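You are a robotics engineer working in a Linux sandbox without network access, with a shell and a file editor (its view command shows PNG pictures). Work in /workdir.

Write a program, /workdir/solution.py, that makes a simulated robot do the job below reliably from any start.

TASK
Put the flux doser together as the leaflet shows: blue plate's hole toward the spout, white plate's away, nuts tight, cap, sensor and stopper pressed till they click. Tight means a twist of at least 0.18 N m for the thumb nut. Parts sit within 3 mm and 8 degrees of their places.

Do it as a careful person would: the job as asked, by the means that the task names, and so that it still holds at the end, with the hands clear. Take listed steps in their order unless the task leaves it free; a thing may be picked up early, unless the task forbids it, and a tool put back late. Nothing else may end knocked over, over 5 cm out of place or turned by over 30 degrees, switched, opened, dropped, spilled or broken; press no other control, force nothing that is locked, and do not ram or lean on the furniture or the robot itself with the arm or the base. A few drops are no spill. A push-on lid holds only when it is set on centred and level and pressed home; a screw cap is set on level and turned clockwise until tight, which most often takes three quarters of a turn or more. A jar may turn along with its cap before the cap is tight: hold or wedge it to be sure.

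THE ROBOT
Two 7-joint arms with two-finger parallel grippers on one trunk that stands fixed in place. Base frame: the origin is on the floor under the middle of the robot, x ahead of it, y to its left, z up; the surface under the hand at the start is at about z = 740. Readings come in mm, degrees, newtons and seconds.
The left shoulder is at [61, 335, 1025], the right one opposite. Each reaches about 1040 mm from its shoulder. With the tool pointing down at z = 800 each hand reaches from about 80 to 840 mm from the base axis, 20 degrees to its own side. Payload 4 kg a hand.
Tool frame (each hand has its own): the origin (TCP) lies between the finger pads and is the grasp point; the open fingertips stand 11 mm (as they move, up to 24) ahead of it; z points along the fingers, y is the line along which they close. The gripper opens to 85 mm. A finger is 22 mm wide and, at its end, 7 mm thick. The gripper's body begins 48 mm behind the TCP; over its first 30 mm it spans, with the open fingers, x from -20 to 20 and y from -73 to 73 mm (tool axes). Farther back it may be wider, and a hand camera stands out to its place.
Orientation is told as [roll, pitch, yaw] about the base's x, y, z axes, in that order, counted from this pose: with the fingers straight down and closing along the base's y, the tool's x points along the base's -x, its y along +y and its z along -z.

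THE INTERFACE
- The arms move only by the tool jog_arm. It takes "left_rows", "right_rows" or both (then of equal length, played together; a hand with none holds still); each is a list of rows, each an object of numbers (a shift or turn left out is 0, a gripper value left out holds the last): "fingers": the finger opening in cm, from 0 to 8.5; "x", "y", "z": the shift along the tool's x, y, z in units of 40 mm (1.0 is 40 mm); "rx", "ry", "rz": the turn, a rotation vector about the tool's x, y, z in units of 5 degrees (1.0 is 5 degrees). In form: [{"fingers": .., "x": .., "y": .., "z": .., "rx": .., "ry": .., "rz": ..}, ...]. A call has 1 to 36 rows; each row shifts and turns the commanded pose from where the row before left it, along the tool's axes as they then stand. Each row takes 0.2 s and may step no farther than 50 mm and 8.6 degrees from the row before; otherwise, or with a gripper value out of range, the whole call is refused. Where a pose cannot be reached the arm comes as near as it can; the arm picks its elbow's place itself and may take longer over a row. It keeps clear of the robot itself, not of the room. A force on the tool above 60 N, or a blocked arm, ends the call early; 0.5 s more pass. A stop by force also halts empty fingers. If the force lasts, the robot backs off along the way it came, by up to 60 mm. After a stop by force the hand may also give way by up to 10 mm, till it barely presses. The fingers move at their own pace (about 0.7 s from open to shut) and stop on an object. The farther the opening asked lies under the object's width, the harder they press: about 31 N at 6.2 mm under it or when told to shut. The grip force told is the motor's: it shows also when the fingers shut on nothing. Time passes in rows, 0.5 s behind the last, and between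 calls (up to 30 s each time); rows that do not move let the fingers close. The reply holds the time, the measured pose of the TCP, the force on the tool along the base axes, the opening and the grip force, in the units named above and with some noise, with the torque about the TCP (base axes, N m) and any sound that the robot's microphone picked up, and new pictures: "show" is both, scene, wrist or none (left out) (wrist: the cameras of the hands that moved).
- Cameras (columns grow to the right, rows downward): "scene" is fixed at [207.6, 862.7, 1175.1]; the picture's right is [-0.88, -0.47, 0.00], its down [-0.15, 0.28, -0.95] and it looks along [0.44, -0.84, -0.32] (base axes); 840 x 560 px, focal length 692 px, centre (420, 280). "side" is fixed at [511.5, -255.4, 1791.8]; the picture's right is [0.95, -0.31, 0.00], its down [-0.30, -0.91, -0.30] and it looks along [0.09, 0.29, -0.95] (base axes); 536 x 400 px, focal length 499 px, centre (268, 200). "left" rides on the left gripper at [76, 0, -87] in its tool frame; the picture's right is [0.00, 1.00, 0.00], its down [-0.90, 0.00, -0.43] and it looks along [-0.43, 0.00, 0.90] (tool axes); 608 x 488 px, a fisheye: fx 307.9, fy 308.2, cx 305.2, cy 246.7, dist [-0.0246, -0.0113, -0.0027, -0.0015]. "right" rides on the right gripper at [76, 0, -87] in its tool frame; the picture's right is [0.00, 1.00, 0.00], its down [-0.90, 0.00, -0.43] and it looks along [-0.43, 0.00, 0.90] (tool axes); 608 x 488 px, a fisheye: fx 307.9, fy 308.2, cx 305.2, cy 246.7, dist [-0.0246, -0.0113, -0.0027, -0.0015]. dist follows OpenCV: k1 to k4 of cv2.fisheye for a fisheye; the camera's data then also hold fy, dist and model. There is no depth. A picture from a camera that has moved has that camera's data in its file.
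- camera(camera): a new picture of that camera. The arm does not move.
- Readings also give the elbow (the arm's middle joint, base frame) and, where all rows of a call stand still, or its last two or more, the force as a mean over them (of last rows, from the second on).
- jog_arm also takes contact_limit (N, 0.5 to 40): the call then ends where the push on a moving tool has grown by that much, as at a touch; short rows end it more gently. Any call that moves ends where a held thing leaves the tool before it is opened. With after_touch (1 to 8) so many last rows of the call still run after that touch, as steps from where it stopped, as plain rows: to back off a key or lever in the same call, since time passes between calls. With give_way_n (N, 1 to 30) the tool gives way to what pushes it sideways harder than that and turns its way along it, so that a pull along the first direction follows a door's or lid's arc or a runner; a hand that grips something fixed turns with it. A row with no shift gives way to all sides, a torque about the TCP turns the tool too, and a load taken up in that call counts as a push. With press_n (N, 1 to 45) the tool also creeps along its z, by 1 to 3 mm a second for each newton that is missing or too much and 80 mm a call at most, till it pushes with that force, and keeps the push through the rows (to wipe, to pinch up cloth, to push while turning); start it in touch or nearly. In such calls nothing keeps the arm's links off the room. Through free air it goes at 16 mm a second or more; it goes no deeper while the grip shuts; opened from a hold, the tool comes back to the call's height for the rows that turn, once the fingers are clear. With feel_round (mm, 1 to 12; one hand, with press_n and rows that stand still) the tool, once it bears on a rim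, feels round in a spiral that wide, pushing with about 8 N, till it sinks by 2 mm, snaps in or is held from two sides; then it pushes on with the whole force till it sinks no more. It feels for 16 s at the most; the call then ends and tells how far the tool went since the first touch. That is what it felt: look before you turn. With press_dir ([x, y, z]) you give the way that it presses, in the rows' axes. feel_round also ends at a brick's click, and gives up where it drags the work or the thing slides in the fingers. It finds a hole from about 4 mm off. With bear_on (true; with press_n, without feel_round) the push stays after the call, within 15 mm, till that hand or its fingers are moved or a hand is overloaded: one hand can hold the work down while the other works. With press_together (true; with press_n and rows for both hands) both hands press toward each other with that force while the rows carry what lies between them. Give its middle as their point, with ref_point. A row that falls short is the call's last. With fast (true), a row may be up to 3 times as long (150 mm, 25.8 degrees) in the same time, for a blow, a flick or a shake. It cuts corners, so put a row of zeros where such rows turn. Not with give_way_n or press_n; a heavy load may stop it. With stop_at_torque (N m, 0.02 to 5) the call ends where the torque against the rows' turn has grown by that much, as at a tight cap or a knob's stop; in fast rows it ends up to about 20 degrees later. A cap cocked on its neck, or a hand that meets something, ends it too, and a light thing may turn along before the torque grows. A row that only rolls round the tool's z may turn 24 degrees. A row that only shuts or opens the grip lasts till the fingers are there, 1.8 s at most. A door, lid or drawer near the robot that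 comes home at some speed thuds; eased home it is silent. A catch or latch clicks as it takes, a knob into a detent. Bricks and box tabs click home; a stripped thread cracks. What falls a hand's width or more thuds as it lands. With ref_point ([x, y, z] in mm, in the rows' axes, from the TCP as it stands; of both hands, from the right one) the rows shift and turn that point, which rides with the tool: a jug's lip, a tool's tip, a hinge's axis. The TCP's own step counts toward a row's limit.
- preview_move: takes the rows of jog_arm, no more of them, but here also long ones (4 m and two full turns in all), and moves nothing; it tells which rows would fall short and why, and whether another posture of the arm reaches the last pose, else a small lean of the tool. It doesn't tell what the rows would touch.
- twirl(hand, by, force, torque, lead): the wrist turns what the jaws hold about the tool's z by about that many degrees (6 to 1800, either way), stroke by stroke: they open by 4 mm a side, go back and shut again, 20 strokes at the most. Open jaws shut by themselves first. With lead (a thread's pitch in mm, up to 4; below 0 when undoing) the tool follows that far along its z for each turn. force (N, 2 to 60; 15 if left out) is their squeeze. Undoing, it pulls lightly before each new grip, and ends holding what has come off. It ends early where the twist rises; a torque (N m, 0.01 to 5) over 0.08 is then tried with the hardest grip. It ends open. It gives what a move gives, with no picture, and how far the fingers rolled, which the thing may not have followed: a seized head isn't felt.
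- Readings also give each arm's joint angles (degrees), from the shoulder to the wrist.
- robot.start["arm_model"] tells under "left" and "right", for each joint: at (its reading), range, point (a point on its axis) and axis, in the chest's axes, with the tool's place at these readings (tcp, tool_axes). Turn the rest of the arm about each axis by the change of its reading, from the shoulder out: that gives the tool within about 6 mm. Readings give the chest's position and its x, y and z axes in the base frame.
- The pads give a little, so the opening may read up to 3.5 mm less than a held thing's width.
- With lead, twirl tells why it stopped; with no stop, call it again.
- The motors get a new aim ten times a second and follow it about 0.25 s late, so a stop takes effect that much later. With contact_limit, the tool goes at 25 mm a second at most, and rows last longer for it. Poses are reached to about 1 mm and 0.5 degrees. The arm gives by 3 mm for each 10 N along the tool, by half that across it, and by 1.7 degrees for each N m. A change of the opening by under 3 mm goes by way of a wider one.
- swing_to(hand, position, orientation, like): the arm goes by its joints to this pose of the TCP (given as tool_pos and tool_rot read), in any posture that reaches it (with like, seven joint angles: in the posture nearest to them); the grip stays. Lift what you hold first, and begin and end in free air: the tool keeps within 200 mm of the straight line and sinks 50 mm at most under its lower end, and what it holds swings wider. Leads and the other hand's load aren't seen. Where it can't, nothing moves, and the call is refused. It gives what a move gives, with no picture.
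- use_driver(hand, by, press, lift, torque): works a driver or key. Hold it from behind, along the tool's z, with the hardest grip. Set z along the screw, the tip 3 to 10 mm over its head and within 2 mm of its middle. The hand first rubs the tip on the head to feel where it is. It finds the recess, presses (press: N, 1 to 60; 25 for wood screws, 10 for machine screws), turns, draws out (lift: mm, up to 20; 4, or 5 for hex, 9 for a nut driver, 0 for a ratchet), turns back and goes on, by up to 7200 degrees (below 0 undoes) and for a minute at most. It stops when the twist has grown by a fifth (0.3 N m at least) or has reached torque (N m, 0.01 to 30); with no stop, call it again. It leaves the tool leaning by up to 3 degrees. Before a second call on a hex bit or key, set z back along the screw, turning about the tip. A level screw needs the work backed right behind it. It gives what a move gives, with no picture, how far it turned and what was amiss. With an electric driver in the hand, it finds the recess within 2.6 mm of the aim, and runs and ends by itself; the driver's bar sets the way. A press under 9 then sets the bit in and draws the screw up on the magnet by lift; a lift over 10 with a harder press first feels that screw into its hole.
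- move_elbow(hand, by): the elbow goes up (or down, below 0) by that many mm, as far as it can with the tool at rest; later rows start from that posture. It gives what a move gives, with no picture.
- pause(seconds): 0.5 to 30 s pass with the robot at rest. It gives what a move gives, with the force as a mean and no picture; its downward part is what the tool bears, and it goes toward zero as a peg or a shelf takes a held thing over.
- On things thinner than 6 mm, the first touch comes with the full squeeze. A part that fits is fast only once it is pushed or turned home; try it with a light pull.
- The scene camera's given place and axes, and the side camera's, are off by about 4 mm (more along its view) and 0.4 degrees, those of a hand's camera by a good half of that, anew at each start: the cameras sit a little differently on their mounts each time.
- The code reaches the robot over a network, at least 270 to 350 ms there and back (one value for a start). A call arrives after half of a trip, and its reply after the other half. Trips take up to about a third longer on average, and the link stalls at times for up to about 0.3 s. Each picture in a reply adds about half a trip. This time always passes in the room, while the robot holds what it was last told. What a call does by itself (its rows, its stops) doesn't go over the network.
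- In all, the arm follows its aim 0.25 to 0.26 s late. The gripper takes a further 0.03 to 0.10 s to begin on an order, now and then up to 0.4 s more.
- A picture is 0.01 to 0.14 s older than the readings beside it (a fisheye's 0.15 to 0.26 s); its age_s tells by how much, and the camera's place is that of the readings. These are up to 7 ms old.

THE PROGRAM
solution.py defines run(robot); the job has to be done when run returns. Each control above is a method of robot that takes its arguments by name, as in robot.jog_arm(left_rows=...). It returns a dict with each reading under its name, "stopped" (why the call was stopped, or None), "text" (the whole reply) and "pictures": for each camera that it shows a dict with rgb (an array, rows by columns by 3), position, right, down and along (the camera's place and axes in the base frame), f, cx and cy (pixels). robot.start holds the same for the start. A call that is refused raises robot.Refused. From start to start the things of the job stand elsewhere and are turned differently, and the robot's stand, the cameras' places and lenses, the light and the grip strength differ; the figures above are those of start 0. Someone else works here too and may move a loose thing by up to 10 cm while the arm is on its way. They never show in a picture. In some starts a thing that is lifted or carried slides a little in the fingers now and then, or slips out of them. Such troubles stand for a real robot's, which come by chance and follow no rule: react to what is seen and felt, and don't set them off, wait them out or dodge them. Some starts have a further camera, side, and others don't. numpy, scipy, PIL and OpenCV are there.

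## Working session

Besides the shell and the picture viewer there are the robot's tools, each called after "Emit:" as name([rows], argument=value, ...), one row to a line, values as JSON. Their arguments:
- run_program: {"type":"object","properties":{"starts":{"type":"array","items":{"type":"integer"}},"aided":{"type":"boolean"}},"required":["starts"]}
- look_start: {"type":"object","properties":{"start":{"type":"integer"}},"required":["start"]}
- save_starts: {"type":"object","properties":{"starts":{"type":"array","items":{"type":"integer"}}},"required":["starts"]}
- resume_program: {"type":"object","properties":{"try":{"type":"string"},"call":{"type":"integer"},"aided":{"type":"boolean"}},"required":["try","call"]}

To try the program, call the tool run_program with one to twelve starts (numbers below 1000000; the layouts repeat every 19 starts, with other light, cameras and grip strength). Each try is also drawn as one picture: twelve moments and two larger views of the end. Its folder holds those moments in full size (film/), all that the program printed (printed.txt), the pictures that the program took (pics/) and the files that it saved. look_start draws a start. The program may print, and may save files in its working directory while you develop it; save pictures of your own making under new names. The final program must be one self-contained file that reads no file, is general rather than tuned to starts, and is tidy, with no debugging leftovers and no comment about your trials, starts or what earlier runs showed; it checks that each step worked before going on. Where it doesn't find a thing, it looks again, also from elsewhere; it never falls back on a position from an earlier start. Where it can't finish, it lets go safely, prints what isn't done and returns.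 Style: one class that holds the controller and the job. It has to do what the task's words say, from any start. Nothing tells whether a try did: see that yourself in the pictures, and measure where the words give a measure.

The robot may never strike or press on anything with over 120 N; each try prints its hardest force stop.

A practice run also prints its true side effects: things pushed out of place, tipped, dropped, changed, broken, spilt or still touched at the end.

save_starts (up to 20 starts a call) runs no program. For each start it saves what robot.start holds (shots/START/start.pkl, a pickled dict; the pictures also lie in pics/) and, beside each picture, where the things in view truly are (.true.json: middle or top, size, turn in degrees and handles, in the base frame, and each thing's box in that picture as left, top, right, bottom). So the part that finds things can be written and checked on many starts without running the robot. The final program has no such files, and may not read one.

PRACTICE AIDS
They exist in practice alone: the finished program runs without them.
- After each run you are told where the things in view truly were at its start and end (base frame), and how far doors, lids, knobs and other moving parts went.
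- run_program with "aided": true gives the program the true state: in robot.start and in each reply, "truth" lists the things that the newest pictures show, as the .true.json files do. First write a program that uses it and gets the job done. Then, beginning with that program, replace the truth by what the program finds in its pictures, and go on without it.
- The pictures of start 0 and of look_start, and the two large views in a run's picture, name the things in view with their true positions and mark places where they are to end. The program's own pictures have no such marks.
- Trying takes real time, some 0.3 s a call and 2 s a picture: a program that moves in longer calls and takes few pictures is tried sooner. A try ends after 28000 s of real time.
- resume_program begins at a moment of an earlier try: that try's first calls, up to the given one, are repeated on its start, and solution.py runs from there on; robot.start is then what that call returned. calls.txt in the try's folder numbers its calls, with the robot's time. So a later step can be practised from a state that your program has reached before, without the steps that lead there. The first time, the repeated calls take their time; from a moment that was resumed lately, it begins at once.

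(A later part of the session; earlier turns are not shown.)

```bash
cd /workdir && ls && wc -l src/*.py
```

```text
all.txt
base.py
build.py
bundle.py
dev.py
ed.py
explore.py
lg.py
o1.txt
o2.txt
off.py
pics
runs
shots
solution.py
src
src_013
src_014
src_015
src_016
start0
state_44.pkl
t1.py
t10.py
t11.py
t12.py
t13.py
t14.py
t15.py
t16.py
t17.py
t18.py
t19.py
t2.py
t20.py
t21.py
t22.py
t23.py
t24.py
t25.py
t26.py
t27.py
t28.py
t29.py
t3.py
t30.py
t31.py
t32.py
t33.py
t4.py
t5.py
t6.py
t7.py
t8.py
t9.py
t_dims.py
tools.py
x1.py
x2.py
x3.py
x4.py
  217 src/a_head.py
   41 src/b_class.py
  167 src/c_vision.py
  206 src/d_find.py
  178 src/e_move.py
  166 src/f_plan.py
  376 src/g_job.py
    4 src/z_run.py
 1355 total
```

```bash
cd /workdir && cat src/a_head.py src/b_class.py
```

```text
"""Assembles the flux doser from its loose parts, in the order of the leaflet."""
import re
from collections import namedtuple
from functools import partial

import cv2
import numpy as np
from scipy import fft
from scipy.spatial import cKDTree
from scipy.spatial.transform import Rotation

# Lengths are in mm, angles in degrees, poses are 4 x 4 matrices.
# A solid is (form, x, y, half size in x, half size in y, bottom, top) in its part's frame, whose
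# origin lies in the middle of the part's underside. A flat solid is a seam or the mouth of a hole.
# A hold is (x, y, yaw, width, height of the fingertips) in the same frame. A part's entry is the
# height over its seat at which it first meets the drive.
Part = namedtuple('Part', 'solids symmetry colour holds seat entry fastening')
# A dropped part may come to rest at some tilts. It is then gripped by its waist, which has a width
# between two heights; the fingers have to stay above the floor's height.
Tumble = namedtuple('Tumble', 'tilts width low high floor')
# A grip is the tool's pose in the part's frame. The part is taken from a pose either to a seat (in
# the drive's frame) or to a place on the table.
Grasp = namedtuple('Grasp', 'cost hand grip width pose seat place')
Held = namedtuple('Held', 'name hand pose width seat place')
View = namedtuple('View', 'hand image lens camera tool opening')


def box(length, width, low, high, x=0.0, y=0.0):
    return 'box', x, y, length / 2, width / 2, low, high


def rod(diameter, low, high, x=0.0, y=0.0, form='rod'):
    return form, x, y, diameter / 2, diameter / 2, low, high


def hole(diameter, level, x=0.0, y=0.0):
    return rod(diameter, level, level, x, y)


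def seam(diameter, level):
    return rod(diameter, level, level, form='seam')


def plate(thickness):
    return [box(112.1, 54.1, 0, thickness), hole(6.8, thickness, -STUD), hole(6.8, thickness, STUD)]


def across(*offsets):
    return [(x, 0, yaw, 54, 2) for x in offsets for yaw in (0, 180)]


TABLE = 740.0
STUD = 45.0
RING = 46
SIDES = {'left': 1, 'right': -1}
SHOULDER = (61, 335, 1025)
UPPER_ARM, FOREARM, WRIST = 420.8, 314.3, 309.5
REACH = 728
HOME = (380, 400, 1080)
HOME_JOINTS = [-25, 12, -15, 95, 5, 72, 145]
SURVEY = ((430, 340, 985, 0), (620, 370, 985, 0), (770, 380, 1030, 20),
          (770, 130, 1030, 20), (620, 110, 985, 0), (430, 100, 985, 0))
ROW_KEYS = ('x', 'y', 'z', 'rx', 'ry', 'rz')
LEANS = (0, 8, 16, 24, 32)
CAMERA = [box(34, 34, -114, -76, 86), box(70, 16, -126, -100, 55), box(90, 50, -170, -126, 45)]
TIGHT = 0.26
THREAD_PITCH = 1.0
FREE_THREAD = 5.4
NUTS = ('first nut', 'second nut')
DOWN = np.diag([-1.0, 1, -1, 1])
MOUNT_SPREAD = (2.5, 2.5, 2.5, 0.3, 0.3, 0.3)
SURE, LIKELY = 0.55, 0.36
CELL = 2.0
TABLE_GRID = np.arange(180, 1020, CELL), np.arange(-600, 640, CELL)
LEVELS = (10, 15, 30, 57)
# Hue and its tolerance, the ranges of saturation and of brightness relative to the table's, and the
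# share of a part's surface that has to show the colour.
COLOURS = {
    'grey': (0, 180, (0, 0.16), (0.5, 9), 0.4),
    'clear': (0, 180, (0, 0.16), (0.65, 1.3), 0.95),
    'black': (0, 180, (0, 0.3), (0, 0.7), 0.4),
    'white': (0, 180, (0, 0.2), (1.2, 9), 0.4),
    'blue': (221, 20, (0.3, 1), (0.4, 9), 0.4),
    'green': (148, 20, (0.3, 1), (0.4, 9), 0.4),
    'brown': (32, 8, (0.25, 0.75), (0.45, 1.7), 0.4),
    'red': (2, 9, (0.45, 1), (0.5, 9), 0.4),
    'orange': (20, 9, (0.42, 1), (0.5, 9), 0.35),
    'yellow': (50, 10, (0.55, 1), (0.8, 9), 0.4),
}
NUT = Part([rod(16, 0, 7.2), rod(25.9, 7.2, 14.8), hole(6.3, 15.8), hole(6.3, 0)], 0, 'black', [(0, 0, 0, 26, 5)],
           (STUD, 0, 163), 14, 'screw')
# The drive, then its parts in the leaflet's order. Sizes are those of the chamfered edges as a camera
# sees them. Seats are in the drive's frame, whose -y points to the spout. Where it matters which way
# round a part is, its last solid is the hole that tells.
PARTS = {
    'drive': Part([box(158.3, 108.3, 0, 10.2), *[hole(5.7, 10.2, x, y) for x in (-68.4, 68.4) for y in (-20, 20)],
                   box(111.2, 59.3, 10.2, 60.4), rod(5.8, 60.4, 174, -STUD), rod(5.8, 60.4, 174, STUD),
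                   box(8, 8, 60.4, 106), rod(5, 106, 119), hole(9.5, 60.4, 0, -14.5)],
                  360, 'grey', [], (0, 0, 0), 0, None),
    'blue plate': Part(plate(9.4) + [hole(11.9, 9.4), hole(9.3, 9.4, 0, -14.5)],
                       360, 'blue', across(-15, 15), (0, 0, 62), 115, 'rest'),
    'wheel': Part([rod(39.6, 0, 11.4), box(8.4, 8.4, 11.4, 11.4)]
                  + [hole(6.4, 11.4, x, y) for x, y in ((14.5, 0), (0, 14.5), (-14.5, 0), (0, -14.5))],
                  90, 'brown', [(0, 0, yaw, 40, 2) for yaw in range(0, 90, 15)], (0, 0, 72), 50, 'rest'),
    'housing': Part(plate(11.5) + [hole(41.8, 11.5)], 180, 'black',
                    across(-15, 15) + [(37, 0, yaw, 38, 2) for yaw in (90, 270)], (0, 0, 72), 105, 'rest'),
    'white plate': Part(plate(9.4) + [hole(11.9, 9.4), seam(40.7, 15), seam(45.1, 15), hole(9.3, 9.4, 0, 14.5)],
                        360, 'white', across(0, -15, 15) + [(0, 0, yaw, RING, 11) for yaw in (60, 90, 120, 240, 270, 300)],
                        (0, 0, 84), 93, 'rest'),
    'stirrer': Part([rod(18.7, 0.3, 15.5), box(8.4, 8.4, 15.5, 15.5), box(8.4, 8.4, 0.3, 0.3),
                     box(37.7, 2.8, 1.2, 12.6), box(2.8, 37.7, 1.2, 12.6)],
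                    90, 'grey', [(0, 0, 45, 25, 2)], (0, 0, 94), 28, 'slide'),
    'cap': Part([rod(15.6, 0, 12.6), rod(11.7, 12.6, 15), hole(5.5, 0), seam(15.6, 10.3)], 0, 'red',
                [(0, 0, 0, 16, 3)], (0, 0, 110.5), 12, 'click'),
    'barrel': Part([rod(51.7, 0, 54.1, form='glass'), hole(45.9, 54.1)], 0, 'clear', [(0, 0, 0, 52, 26)],
                   (0, 0, 94), 32, 'rest'),
    'holder': Part(plate(12.9) + [box(31.9, 40, 0, 12.9, 0, 37.9), hole(18.7, 12.9), hole(12.5, 12.9, 0, 42)],
                   360, 'green', across(-31, 31) + [(0, 44, yaw, 32, 2) for yaw in (90, 270)], (0, 0, 149), 28, 'rest'),
    'first nut': NUT,
    'second nut': NUT._replace(seat=(-STUD, 0, 163)),
    'stopper': Part([rod(17.6, 0, 10), rod(25.7, 10, 13), rod(15.5, 13, 28.5), seam(16, 14)], 0, 'yellow',
                    [(0, 0, 0, 16, 15.5)], (0, 0, 153), 10, 'click'),
    'sensor': Part([rod(12.2, 1, 16.8), rod(17.8, 16.8, 47.6), rod(14.1, 47.6, 56.6), seam(14.6, 48.3)], 0, 'orange',
                   [(0, 0, 0, 18, 24)], (0, 42, 151), 14, 'click'),
}
TUMBLES = {
    'wheel': Tumble((90,), 40, 0, 12, -99),
    'stirrer': Tumble((90, 180), 28, 0, 12, -99),
    'cap': Tumble((90, 180), 16, 0, 12.5, -99),
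    'barrel': Tumble((90,), 52, 10, 45, -99),
    **dict.fromkeys(NUTS, Tumble((47, 90, 180), 26, 7, 15, -99)),
    'stopper': Tumble((108,), 26, 9, 13, -99),
    'sensor': Tumble((90,), 18, 22, 45, 19),
}


def pose_of(position=(0, 0, 0), turn=(0, 0, 0)):
    """The pose with this position and this rotation vector."""
    pose = np.eye(4)
    pose[:3, :3] = Rotation.from_rotvec(turn, degrees=True).as_matrix()
    pose[:3, 3] = position
    return pose


def spin(yaw):
    return pose_of(turn=(0, 0, yaw))


def carry(pose, points):
    return np.asarray(points) @ pose[:3, :3].T + pose[:3, 3]


def inverse(pose):
    return np.linalg.inv(pose)


def turn_of(pose):
    return Rotation.from_matrix(pose[:3, :3]).as_rotvec(degrees=True)


def heading(vector):
    return np.degrees(np.arctan2(vector[1], vector[0]))


def wrap(angle, period=360):
    return (angle + period / 2) % period - period / 2


def length(vector):
    return np.linalg.norm(vector, axis=-1)


def raised(pose, height):
    return pose_of((0, 0, height)) @ pose


def height_of(name):
    return max(solid[6] for solid in PARTS[name].solids)


def tilt_of(pose):
    return np.degrees(np.arccos(np.clip(pose[2, 2], -1, 1)))


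def is_lying(pose):
    return abs(pose[2, 2]) < 0.9


def next_tilt(tilt):
    """How a tumbled part is to rest next; one that is upside down is first laid on its side."""
    return 90 if tilt > 135 else 0


def around(radius, count=6):
    """Level shifts of this length to all sides."""
    return [pose_of(carry(spin(360 * i / count), (radius, 0, 0))) for i in range(count)]


def grid_around(place):
    return [np.arange(middle - 190, middle + 190, CELL) for middle in place[:2, 3]]


def row_between(before, after):
    """The row that moves the tool from one pose to another."""
    change = inverse(before) @ after
    return dict(zip(ROW_KEYS, [*change[:3, 3] / 40, *turn_of(change) / 5]))


def best_of(results):
    """Of several (pose, score), the one with the highest score."""
    return max(results, key=lambda result: result[1], default=(None, 0))


def blend(start, end, share):
    """The pose that lies this share of the way from one pose to another."""
    change = inverse(start) @ end
    return start @ pose_of(share * change[:3, 3], share * turn_of(change))

class Assembler:
    """The robot's controller and the assembly job."""

    def __init__(self, robot):
        self.robot = robot
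        self.tool, self.opening, self.joints, self.force = {}, {}, {}, {}
        self.goal, self.doubt, self.fell_short = {}, {}, set()
        self.mount = {hand: np.eye(4) for hand in SIDES}
        self.grey = {}
        self.drive = None
        self.loose = {}
        self.trail = []
        self.decoys = []
        self.built = []
        self.clutter = np.zeros((0, 3))
        self.leaflet = np.zeros((0, 3))
        self.active = 'left'
        self.held = None
        self.troubles = 0
        self.heard = ''
        self.read(robot.start)
        for hand in SIDES:
            self.reset_goal(hand)

    @staticmethod
    def fingertip(opening):
        """How far the fingertips stand ahead of the TCP."""
        return float(np.interp(opening, (0, 16, 26, 40, 54, 70, 85), (24.2, 24.2, 23.7, 22.3, 20, 16, 10.9)))

    def gripper(self, opening):
        """The gripper as solids in the tool's frame."""
        tip, inner = self.fingertip(opening), opening / 2
        solids = [box(42, 84, -100, -46), rod(78, -190, -96), rod(90, -340, -190), box(26, 34, -117, -78, -40)]
        for side in (-1, 1):
            solids += [box(24, 9, tip - 20, tip + 1, 0, side * (inner + 4)),
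                       box(24, 17, tip - 40, tip - 14, 0, side * (inner + 8)),
                       box(42, 36, tip - 62, tip - 38, 0, side * (inner + 14)),
                       box(42, inner + 22, -82, tip - 58, 0, side * (inner / 2 + 21))]
        return solids
```

```bash
cd /workdir && cat src/c_vision.py src/d_find.py
```

```text
    # ---- Seeing: outlines of known solids, fitted to the edges in the hand cameras' pictures ----

    def view_of(self, hand, picture, tool, opening):
        camera = np.eye(4)
        axes = np.column_stack([picture[key] for key in ('right', 'down', 'along')])
        camera[:3, :3] = Rotation.from_matrix(axes).as_matrix()
        camera[:3, 3] = picture['position']
        lens = (np.array([picture['f'], picture.get('fy', picture['f'])]),
                np.array([picture['cx'], picture['cy']]), np.array(picture.get('dist', np.zeros(4))))
        return View(hand, np.ascontiguousarray(picture['rgb'][..., :3]), lens, camera, tool, opening)

    def eye(self, view):
        """The camera's pose, corrected for how it sits on its mount."""
        return view.camera @ self.mount[view.hand]

    def project(self, view, points, eye=None):
        local = carry(inverse(self.eye(view) if eye is None else eye), points)
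        focal, centre, dist = view.lens
        off_axis = np.hypot(local[..., 0], local[..., 1]) + 1e-9
        angle = np.minimum(np.arctan2(off_axis, local[..., 2]), 1.3)
        bent = angle * np.polyval([*dist[::-1], 1], angle ** 2)
        return centre + focal * local[..., :2] * (bent / off_axis)[..., None]

    @staticmethod
    def hidden(solids, points, eye):
        """Which points have one of the solids between them and the eye."""
        ray = eye - points + 1e-6
        result = np.zeros(len(points), bool)
        for form, x, y, half_x, half_y, low, high in solids:
            if low == high or form == 'glass':
                continue
            start = points - (x, y, (low + high) / 2)
            half = np.array([half_x, half_y, (high - low) / 2]) - 0.15
            first, second = (-half - start) / ray, (half - start) / ray
            near, far = np.minimum(first, second).max(1), np.maximum(first, second).min(1)
            if form == 'rod':
                a, b = (ray[:, :2] ** 2).sum(1), (start[:, :2] * ray[:, :2]).sum(1)
                root = np.sqrt(np.maximum(b * b - a * ((start[:, :2] ** 2).sum(1) - half[0] ** 2), 0))
                near, far = np.maximum(near, (-b - root) / a), np.minimum(far, (root - b) / a)
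            result |= (near < far) & (far > 0) & (near < 1)
        return result

    def in_sight(self, view, points):
        """Which points lie within the picture and are not covered by the gripper."""
        pixels = self.project(view, points)
        focal, centre, _ = view.lens
        size = np.array(view.image.shape[1::-1])
        inside = (length((pixels - centre) / focal) < 0.96) & ((pixels > 5) & (pixels < size - 6)).all(1)
        back = inverse(view.tool)
        eye = carry(back, self.eye(view)[:3, 3])
        return inside & ~self.hidden(self.gripper(view.opening), carry(back, points), eye)

    @staticmethod
    def edges(solid, eye, step):
        """Points along one solid's rims and upright edges, and the directions of these."""
        form, x, y, half_x, half_y, low, high = solid
        lines, points, directions = [], [], []
        if form == 'box':
            corners = [(x + i * half_x, y + j * half_y) for i, j in ((1, 1), (-1, 1), (-1, -1), (1, -1))]
            lines += [((*corners[i - 1], z), (*corners[i], z)) for z in {low, high} for i in range(4)]
        else:
            angle = np.linspace(0, 2 * np.pi, max(12, int(2 * np.pi * half_x / step)), endpoint=False)
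            for z in {low, high}:
                points.append(np.c_[x + half_x * np.cos(angle), y + half_x * np.sin(angle), 0 * angle + z])
                directions.append(np.c_[-np.sin(angle), np.cos(angle), 0 * angle])
            offset = eye[:2] - (x, y)
            aside = np.arccos(min(1, half_x / (length(offset) + 1e-9)))
            corners = [(x + half_x * np.cos(angle), y + half_x * np.sin(angle))
                       for angle in np.radians(heading(offset)) + np.array([aside, -aside]) if aside]
        if high > low:
            lines += [((*corner, low), (*corner, high)) for corner in corners]
        for start, end in np.array(lines, float).reshape(-1, 2, 3):
            count = int(length(np.cross(end - start, eye - start)) / length(eye - start) / step)
            points.append(start + np.outer((np.arange(count) + 0.5) / max(count, 1), end - start))
            directions.append(np.tile((end - start) / length(end - start), (count, 1)))
        return np.vstack(points), np.vstack(directions)

    def outline(self, solids, eye, step):
        """The edges of a part that show from the eye, in the part's frame."""
        bodies = [solid for solid in solids if solid[6] > solid[5] and solid[0] != 'glass']
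        found = []
        for solid in solids:
            points, directions = self.edges(solid, eye, step)
            keep = ~self.hidden(bodies, points, eye)
            for form, x, y, half_x, half_y, low, high in bodies if solid in bodies else ():
                across = np.abs(points[:, :2] - (x, y)) / (half_x - 0.1, half_y - 0.1)
                within = (across.max(1) if form == 'box' else length(across)) < 1
                keep &= ~(within & (points[:, 2] >= low) & (points[:, 2] <= high))
            found.append(np.hstack([points, directions])[keep])
        found = np.vstack(found)
        return found[:, :3], found[:, 3:]

    def match_edges(self, view, solids, pose, reach, screens=()):
        """Pairs each outline point with the picture's edge within reach (pixels) across it."""
        eye = self.eye(view)[:3, 3]
        step = max(2.5 * length(eye - pose[:3, 3]) / view.lens[0][0], max(s[3] for s in solids) / 40)
        local, directions = self.outline(solids, carry(inverse(pose), eye), step)
        points = carry(pose, local)
        keep = self.in_sight(view, points)
        for other, place in screens:
            keep &= ~self.hidden(other, carry(inverse(place), points), carry(inverse(place), eye))
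        if keep.sum() < 4:
            return None
        local, directions = local[keep], directions[keep]
        pixels = self.project(view, points[keep])
        along = self.project(view, carry(pose, local + 0.1 * directions)) - pixels
        along /= length(along)[:, None] + 1e-12
        normal = along[:, ::-1] * (1, -1)
        offsets = np.arange(-reach - 1.5, reach + 1.6, 0.5)
        grid = pixels[:, None] + offsets[:, None] * normal[:, None]
        image = view.image.astype(np.float32)
        rows = [cv2.remap(image, (grid + shift * along[:, None]).astype(np.float32), None, cv2.INTER_CUBIC)
                for shift in (-1, 0, 1)]
        profile = sum(rows) / 3
        slope = length(profile[:, 2:] - profile[:, :-2])
        slope = (slope[:, 2:] + 2 * slope[:, 1:-1] + slope[:, :-2]) / 4
        before, at, after = slope[:, :-2], slope[:, 1:-1], slope[:, 2:]
        merit = np.sqrt(at) * ((at >= before) & (at >= after)) * np.exp(-0.5 * (offsets[3:-3] / (0.7 * reach)) ** 2)
        each, best = np.arange(len(local)), merit.argmax(1)
        before, at, after = before[each, best], at[each, best], after[each, best]
        shift = offsets[3:-3][best] + 0.25 * np.clip((after - before) / (2 * at - before - after + 1e-6), -1, 1)
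        faint = 2 if solids[0][0] == 'glass' else 5
        strength = np.where(merit[each, best] > 0, at, 0)
        return local, normal, (pixels * normal).sum(1) + shift, strength ** 2 / (strength ** 2 + faint ** 2)

    def fit(self, solids, views, pose, spread, reaches=(6, 4, 2.5, 1.5), axes=None, screens=(), calibrate=False):
        """Moves a part's pose till its outline lies on the pictures' edges.

        spread is how far the pose may plausibly be off (three shifts, three turns) along the given
        axes. With calibrate, the mount of the views' camera is corrected too. Returns the pose and
        the share of the outline that was found.
        """
        frame = np.eye(4)
        frame[:3, :3] = (pose if axes is None else axes)[:3, :3]
        frame[:3, 3] = carry(pose, (0, 0, max(solid[6] for solid in solids) / 2))
        scale = np.r_[spread, MOUNT_SPREAD if calibrate else np.zeros(6)]
        free = np.flatnonzero(scale)
        state = np.zeros(12)

        def placed(values):
            return frame @ pose_of(values[:3], values[3:6]) @ inverse(frame) @ pose

        def misses(values, pairs):
            place = placed(values)
            return np.concatenate([
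                (self.project(view, carry(place, local),
                              view.camera @ pose_of(values[6:9], values[9:]) if calibrate else None)
                 * normal).sum(1) - target for view, (local, normal, target, _) in pairs])

        for reach in reaches:
            pairs = [(view, self.match_edges(view, solids, placed(state), reach, screens)) for view in views]
            pairs = [pair for pair in pairs if pair[1] is not None]
            if not pairs:
                return pose, 0.0
            trust = np.concatenate([match[3] for _, match in pairs])
            miss = misses(state, pairs)
            slopes = np.column_stack([(misses(state + 0.01 * np.eye(12)[i], pairs) - miss) / 0.01 for i in free])
            start, first = state[free], miss
            for width in np.geomspace(reach / 2, reach / 4, 5):
                weight = trust / (1 + (miss / width) ** 2) ** 2 / (2 * width) ** 2
                stiffness = np.diag(scale[free] ** -2.0)
                change = np.linalg.solve(slopes.T @ (slopes * weight[:, None]) + stiffness,
                                         -slopes.T @ (weight * first) - stiffness @ start)
                state[free], miss = start + change, first + slopes @ change
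            if calibrate:
                self.mount[views[0].hand] = pose_of(state[6:9], state[9:])
        return placed(state), float(np.mean(trust * np.exp(-0.5 * (miss / 0.6) ** 2)))

    # ---- Finding: maps of the table from above, searched for each part's colour and outline ----

    def plan_view(self, view, level, xs, ys):
        """A picture redrawn as if it showed a level plane from above, and how much each cell counts."""
        points = np.stack(np.broadcast_arrays(xs[:, None], ys[None], TABLE + level), -1)
        image = cv2.remap(view.image, self.project(view, points).astype(np.float32), None, cv2.INTER_LINEAR)
        coarse = points[::3, ::3]
        seen = self.in_sight(view, coarse.reshape(-1, 3)).reshape(coarse.shape[:2]).astype(np.uint8)
        seen = cv2.erode(np.kron(seen, np.ones((3, 3), np.uint8))[:len(xs), :len(ys)], np.ones((7, 7)))
        ray = self.eye(view)[:3, 3] - points
        weight = seen * (ray[..., 2] / length(ray)) ** 6 * (300 / length(ray)) ** 2
        return image.astype(np.float32), weight.astype(np.float32)

    def table_colour(self, view):
        """The colour of the bare table in a picture."""
        x, y, z = self.eye(view)[:3, 3]
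        span = np.linspace(-1, 1, 60) * (z - TABLE)
        points = np.stack(np.broadcast_arrays(x + span[:, None], y + span[None], TABLE), -1).reshape(-1, 3)
        points = points[self.in_sight(view, points)]
        pixels = self.project(view, points).astype(int)
        colours = view.image[pixels[:, 1], pixels[:, 0]].astype(float) + 1
        logs = np.log(colours[::4])
        crowd = (length(logs[:, None] - logs[None]) < 0.15).sum(1) * (colours[::4].mean(1) < 190)
        return np.median(colours[length(np.log(colours) - logs[crowd.argmax()]) < 0.3], 0)

    def chart(self, views, level, xs, ys):
        """Colours relative to the table's, and edge directions (at double angle), merged over the views."""
        total = np.zeros((len(xs), len(ys), 6), np.float32)
        for view in views:
            x, y, z = self.eye(view)[:3, 3]
            rows, columns = (np.flatnonzero(np.abs(axis - middle) < 1.3 * (z - TABLE) + 40)
                             for axis, middle in ((xs, x), (ys, y)))
            if min(len(rows), len(columns)) < 8:
                continue
            image, weight = self.plan_view(view, level, xs[rows], ys[columns])
            image /= self.grey[view.hand].astype(np.float32)
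            dx, dy = (cv2.Sobel(np.sqrt(image), -1, *order, scale=1 / 8) for order in ((0, 1), (1, 0)))
            tensor = np.stack([(dx * dx - dy * dy).sum(2), (2 * dx * dy).sum(2)], -1)
            energy = (dx * dx + dy * dy).sum(2)
            tensor /= (0.5 * energy + cv2.GaussianBlur(energy, (0, 0), 2.5) + 0.012 ** 2)[..., None]
            total[rows[0]:rows[-1] + 1, columns[0]:columns[-1] + 1] += (
                np.dstack([image, tensor, np.ones_like(weight)]) * weight[..., None])
        seen = total[..., 5] > 1e-3
        merged = total[..., :5] / np.maximum(total[..., 5:], 1e-3)
        return np.where(seen[..., None], merged[..., :3], 1), merged[..., 3:], seen

    @staticmethod
    def has_colour(colours, name):
        """Which of these colours (relative to the table's) go by that name."""
        colours = np.asarray(colours, np.float32)
        hsv = cv2.cvtColor(colours.reshape(1, -1, 3), cv2.COLOR_RGB2HSV).reshape(colours.shape)
        hue, tolerance, saturation, value, _ = COLOURS[name]
        return ((np.abs(wrap(hsv[..., 0] - hue)) <= tolerance)
                & (hsv[..., 1] >= saturation[0]) & (hsv[..., 1] <= saturation[1])
                & (hsv[..., 2] >= value[0]) & (hsv[..., 2] <= value[1]))

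    def solids_of(self, name):
        return self.assembly() if name == 'drive' else PARTS[name].solids

    def rest_of(self, name, tilt):
        """A part's pose when it rests on the table at this tilt, with its middle over the origin."""
        if not tilt:
            return pose_of((0, 0, TABLE))
        part = PARTS[name]
        turned = pose_of(turn=(0, tilt, 0)) @ spin(-part.holds[0][2]) @ pose_of((0, 0, -height_of(name) / 2))
        points = np.vstack([self.surface(part.solids, 1), (0, 0, height_of(name))])
        return raised(turned, TABLE - carry(turned, points)[:, 2].min())

    def candidates(self, kind, tilt, charts, xs, ys, count):
        """The likeliest poses on the charts of a part that rests at this tilt."""
        part, rest = PARTS[kind], self.rest_of(kind, tilt)
        points, directions = self.outline(self.solids_of(kind), carry(inverse(rest), (0, 0, 5000)), CELL)
        points, directions = carry(raised(rest, -TABLE), points), directions @ rest[:3, :3].T
        low = points[:, 2] < max(LEVELS) + 10
        points, directions = points[low], directions[low]
        levels = np.array(LEVELS)[np.abs(points[:, 2:] - LEVELS).argmin(1)]
        radius = length(points[:, :2]).max()
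        size = [fft.next_fast_len(len(axis) + int(radius / CELL) + 2) for axis in (xs, ys)]
        fields = {level: fft.fft2(cv2.GaussianBlur(charts[level][1], (0, 0), 0.7) @ np.complex64([1, 1j]), size)
                  for level in set(levels)}
        period = 360 if tilt % 180 or kind == 'holder' else min(part.symmetry, 180)
        yaws = np.arange(0, period or 1, 240 / radius)
        scores = np.zeros((len(yaws), len(xs), len(ys)), np.float32)
        for score, yaw in zip(scores, yaws):
            cells = np.rint(carry(spin(yaw), points)[:, :2] / CELL).astype(int)
            phase = np.exp(2j * np.radians(heading(directions.T) + yaw + 90)) / len(points)
            product = 0
            for level, field in fields.items():
                kernel = np.zeros(size, np.complex64)
                np.add.at(kernel, tuple(cells.T), phase * (levels == level))
                product = product + field * fft.fft2(kernel).conj()
            score[:] = fft.ifft2(product).real[:len(xs), :len(ys)]
        colours = charts[30 if kind == 'sensor' and not tilt else np.sort(levels)[len(levels) // 2]][0]
        coloured = cv2.GaussianBlur(self.has_colour(colours, part.colour).astype(np.float32), (0, 0),
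                                    radius / CELL / 2.5 + 0.8)
        merit = scores.max(0) * np.minimum(coloured / {'grey': 0.8, 'clear': 1}.get(part.colour, 0.2), 1) ** 2
        peaks = np.argwhere((merit == cv2.dilate(merit, np.ones((9, 9)))) & (merit > 0.04))
        peaks = sorted(peaks, key=lambda peak: -merit[tuple(peak)])[:count]
        return [pose_of((xs[i], ys[j], 0), (0, 0, yaws[scores[:, i, j].argmax()])) @ rest for i, j in peaks]

    def best_views(self, views, pose, count=3):
        """The views that show a place from nearest."""
        middle = carry(pose, [(0, 0, 15)])
        showing = [view for view in views if self.in_sight(view, middle)[0]]
        return sorted(showing, key=lambda view: length((self.eye(view)[:3, 3] - middle[0]) * (2, 2, 1)))[:count]

    def colour_share(self, kind, views, pose):
        """The share of a part's surface that shows its colour, if it has that pose."""
        part = PARTS[kind]
        points = self.surface(part.solids, 3)
        if kind == 'sensor':
            points = points[(points[:, 2] > 20) & (points[:, 2] < 43)]
        for form, x, y, half_x, _, low, high in part.solids:
            if low == high and form != 'seam':
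                points = points[length(points[:, :2] - (x, y)) > half_x + 1]
        found = [np.zeros(0)]
        for view in views:
            showing = carry(pose, points[~self.hidden(part.solids, points, carry(inverse(pose), self.eye(view)[:3, 3]))])
            pixels = np.rint(self.project(view, showing[self.in_sight(view, showing)])).astype(int)
            if len(pixels):
                found.append(self.has_colour(view.image[pixels[:, 1], pixels[:, 0]] / self.grey[view.hand], part.colour))
        return np.concatenate(found).sum() / max(1, sum(map(len, found)))

    @staticmethod
    def surface(solids, step):
        """Points all over the solids' faces."""
        found = []
        for form, x, y, half_x, half_y, low, high in solids:
            if high > low:
                axes = [np.linspace(-1, 1, int(2 * half / step) + 2) for half in (half_x, half_y, (high - low) / 2)]
                grid = np.stack(np.meshgrid(*axes), -1).reshape(-1, 3)
                grid = grid[np.abs(grid[:, :2] if form == 'glass' else grid).max(1) == 1]
                if form != 'box':
                    grid[:, :2] *= (np.abs(grid[:, :2]).max(1) / (length(grid[:, :2]) + 1e-9))[:, None]
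                found.append(grid * (half_x, half_y, (high - low) / 2) + (x, y, (low + high) / 2))
        return np.vstack(found)

    def examine(self, kind, views, pose, scatter=0):
        """Fits a part that rests on the table near this pose; returns the pose and how well it agrees.

        If it agrees poorly, the fit is also tried from guesses that lie off by the scatter.
        """
        part, solids = PARTS[kind], self.solids_of(kind)
        views, lying = self.best_views(views, pose), is_lying(pose)
        spread = (4, 4, 0, 0, 0, 10 if lying else 6 if part.symmetry else 0)
        best = self.fit(solids, views, pose, spread, axes=np.eye(4))
        if scatter and best[1] < 0.72:
            best = best_of([best] + [self.fit(solids, views, shift @ pose, spread, axes=np.eye(4))
                                     for shift in around(scatter)])
        if part.symmetry == 360:
            ways = [self.fit(part.solids[-1:], views, way, (0.7, 0.7, 0, 0, 0, 0), (2.5, 1.5), screens=[(solids, way)])
                    for way in (best[0], best[0] @ spin(180))]
            best = self.fit(solids, views, best_of(ways)[0], spread, (4, 2.5, 1.5))
        if lying:
            middle = pose_of(carry(best[0], (0, 0, height_of(kind) / 2)))
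            guesses = [middle @ spin(yaw) @ inverse(middle) @ best[0] for yaw in (90, 180, 270)]
            best = best_of([best] + [self.fit(solids, views, guess, spread, axes=np.eye(4)) for guess in guesses])
        pose, share = best
        return pose, share * min(1, self.colour_share(kind, views, pose) / COLOURS[part.colour][4]) ** 2

    def detect(self, name, tilt, views, charts, xs, ys):
        """The best pose in a region for a part that rests at this tilt, and its score."""
        found = []
        for pose in self.candidates(name, tilt, charts, xs, ys, 60):
            if len(found) < 6 and not self.taken(pose, name):
                found.append(self.examine(name, views, pose))
                if found[-1][1] > SURE and not tilt:
                    break
        return best_of(found)

    def locate(self, names, views, xs, ys, tumbled=False, least=LIKELY):
        """Looks for these parts within a region of the table and notes where they are."""
        charts = {level: self.chart(views, level, xs, ys) for level in LEVELS}
        for name in names:
            self.loose.pop(name, None)
        for name in sorted(names, key=lambda name: name == 'barrel'):
            pose, score = self.detect(name, 0, views, charts, xs, ys)
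            for tilt in TUMBLES[name].tilts if tumbled and name in TUMBLES else ():
                other, other_score = self.detect(name, tilt, views, charts, xs, ys)
                pose, score = best_of([(pose, score), (other, other_score - 0.05)])
            if score > least:
                self.loose[name] = pose
        return charts

    def taken(self, pose, name):
        """Whether a place is out of reach, holds another thing, or has twice proved not to hold the part."""
        middle = carry(pose, (0, 0, height_of(name) / 2))[:2]
        others = np.vstack([self.known_points(name), self.clutter if tilt_of(pose) > 5 else self.clutter[:0]])
        gap = 20 if is_lying(pose) and PARTS[name].colour in ('grey', 'clear') else 7
        return (length(np.abs(middle) - SHOULDER[:2]) > 900 or (length(others[:, :2] - middle) < gap).any()
                or sum(length(pose[:2, 3] - other[:2, 3]) < 8 for other in self.decoys) > 1)

    def map_clutter(self, chart, xs, ys):
        """Notes what else is on the table: low things, and leaflets that lean back from their front edge."""
        colours, _, seen = chart
        grid = np.stack(np.broadcast_arrays(xs[:, None], ys[None], TABLE + 20), -1)
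        distance = cKDTree(self.known_points()[:, :2]).query(grid[..., :2], distance_upper_bound=30)[0]
        odd = ((np.abs(np.log(colours + 1e-3)).max(2) > 0.3) | ~seen) & (distance > 25)
        self.clutter = grid[::3, ::3][odd[::3, ::3]]
        paper = colours.mean(2) * (self.has_colour(colours, 'white') & (distance > 10))
        front = (np.roll(paper, -3, 0) > 1.3 * np.roll(colours.mean(2), 4, 0)).astype(np.uint8)
        front[(xs < 550) | (xs > xs[-8])] = 0
        front = cv2.morphologyEx(front, cv2.MORPH_OPEN, np.ones((1, 41), np.uint8)) > 0
        feet = grid[:, ::4][(front & ~np.roll(front, 1, 0))[:, ::4]] - (-4, 0, 20)
        self.leaflet = (feet[:, None] + np.outer(np.arange(0, 270, 9), (0.55, 0, 1))).reshape(-1, 3)
```

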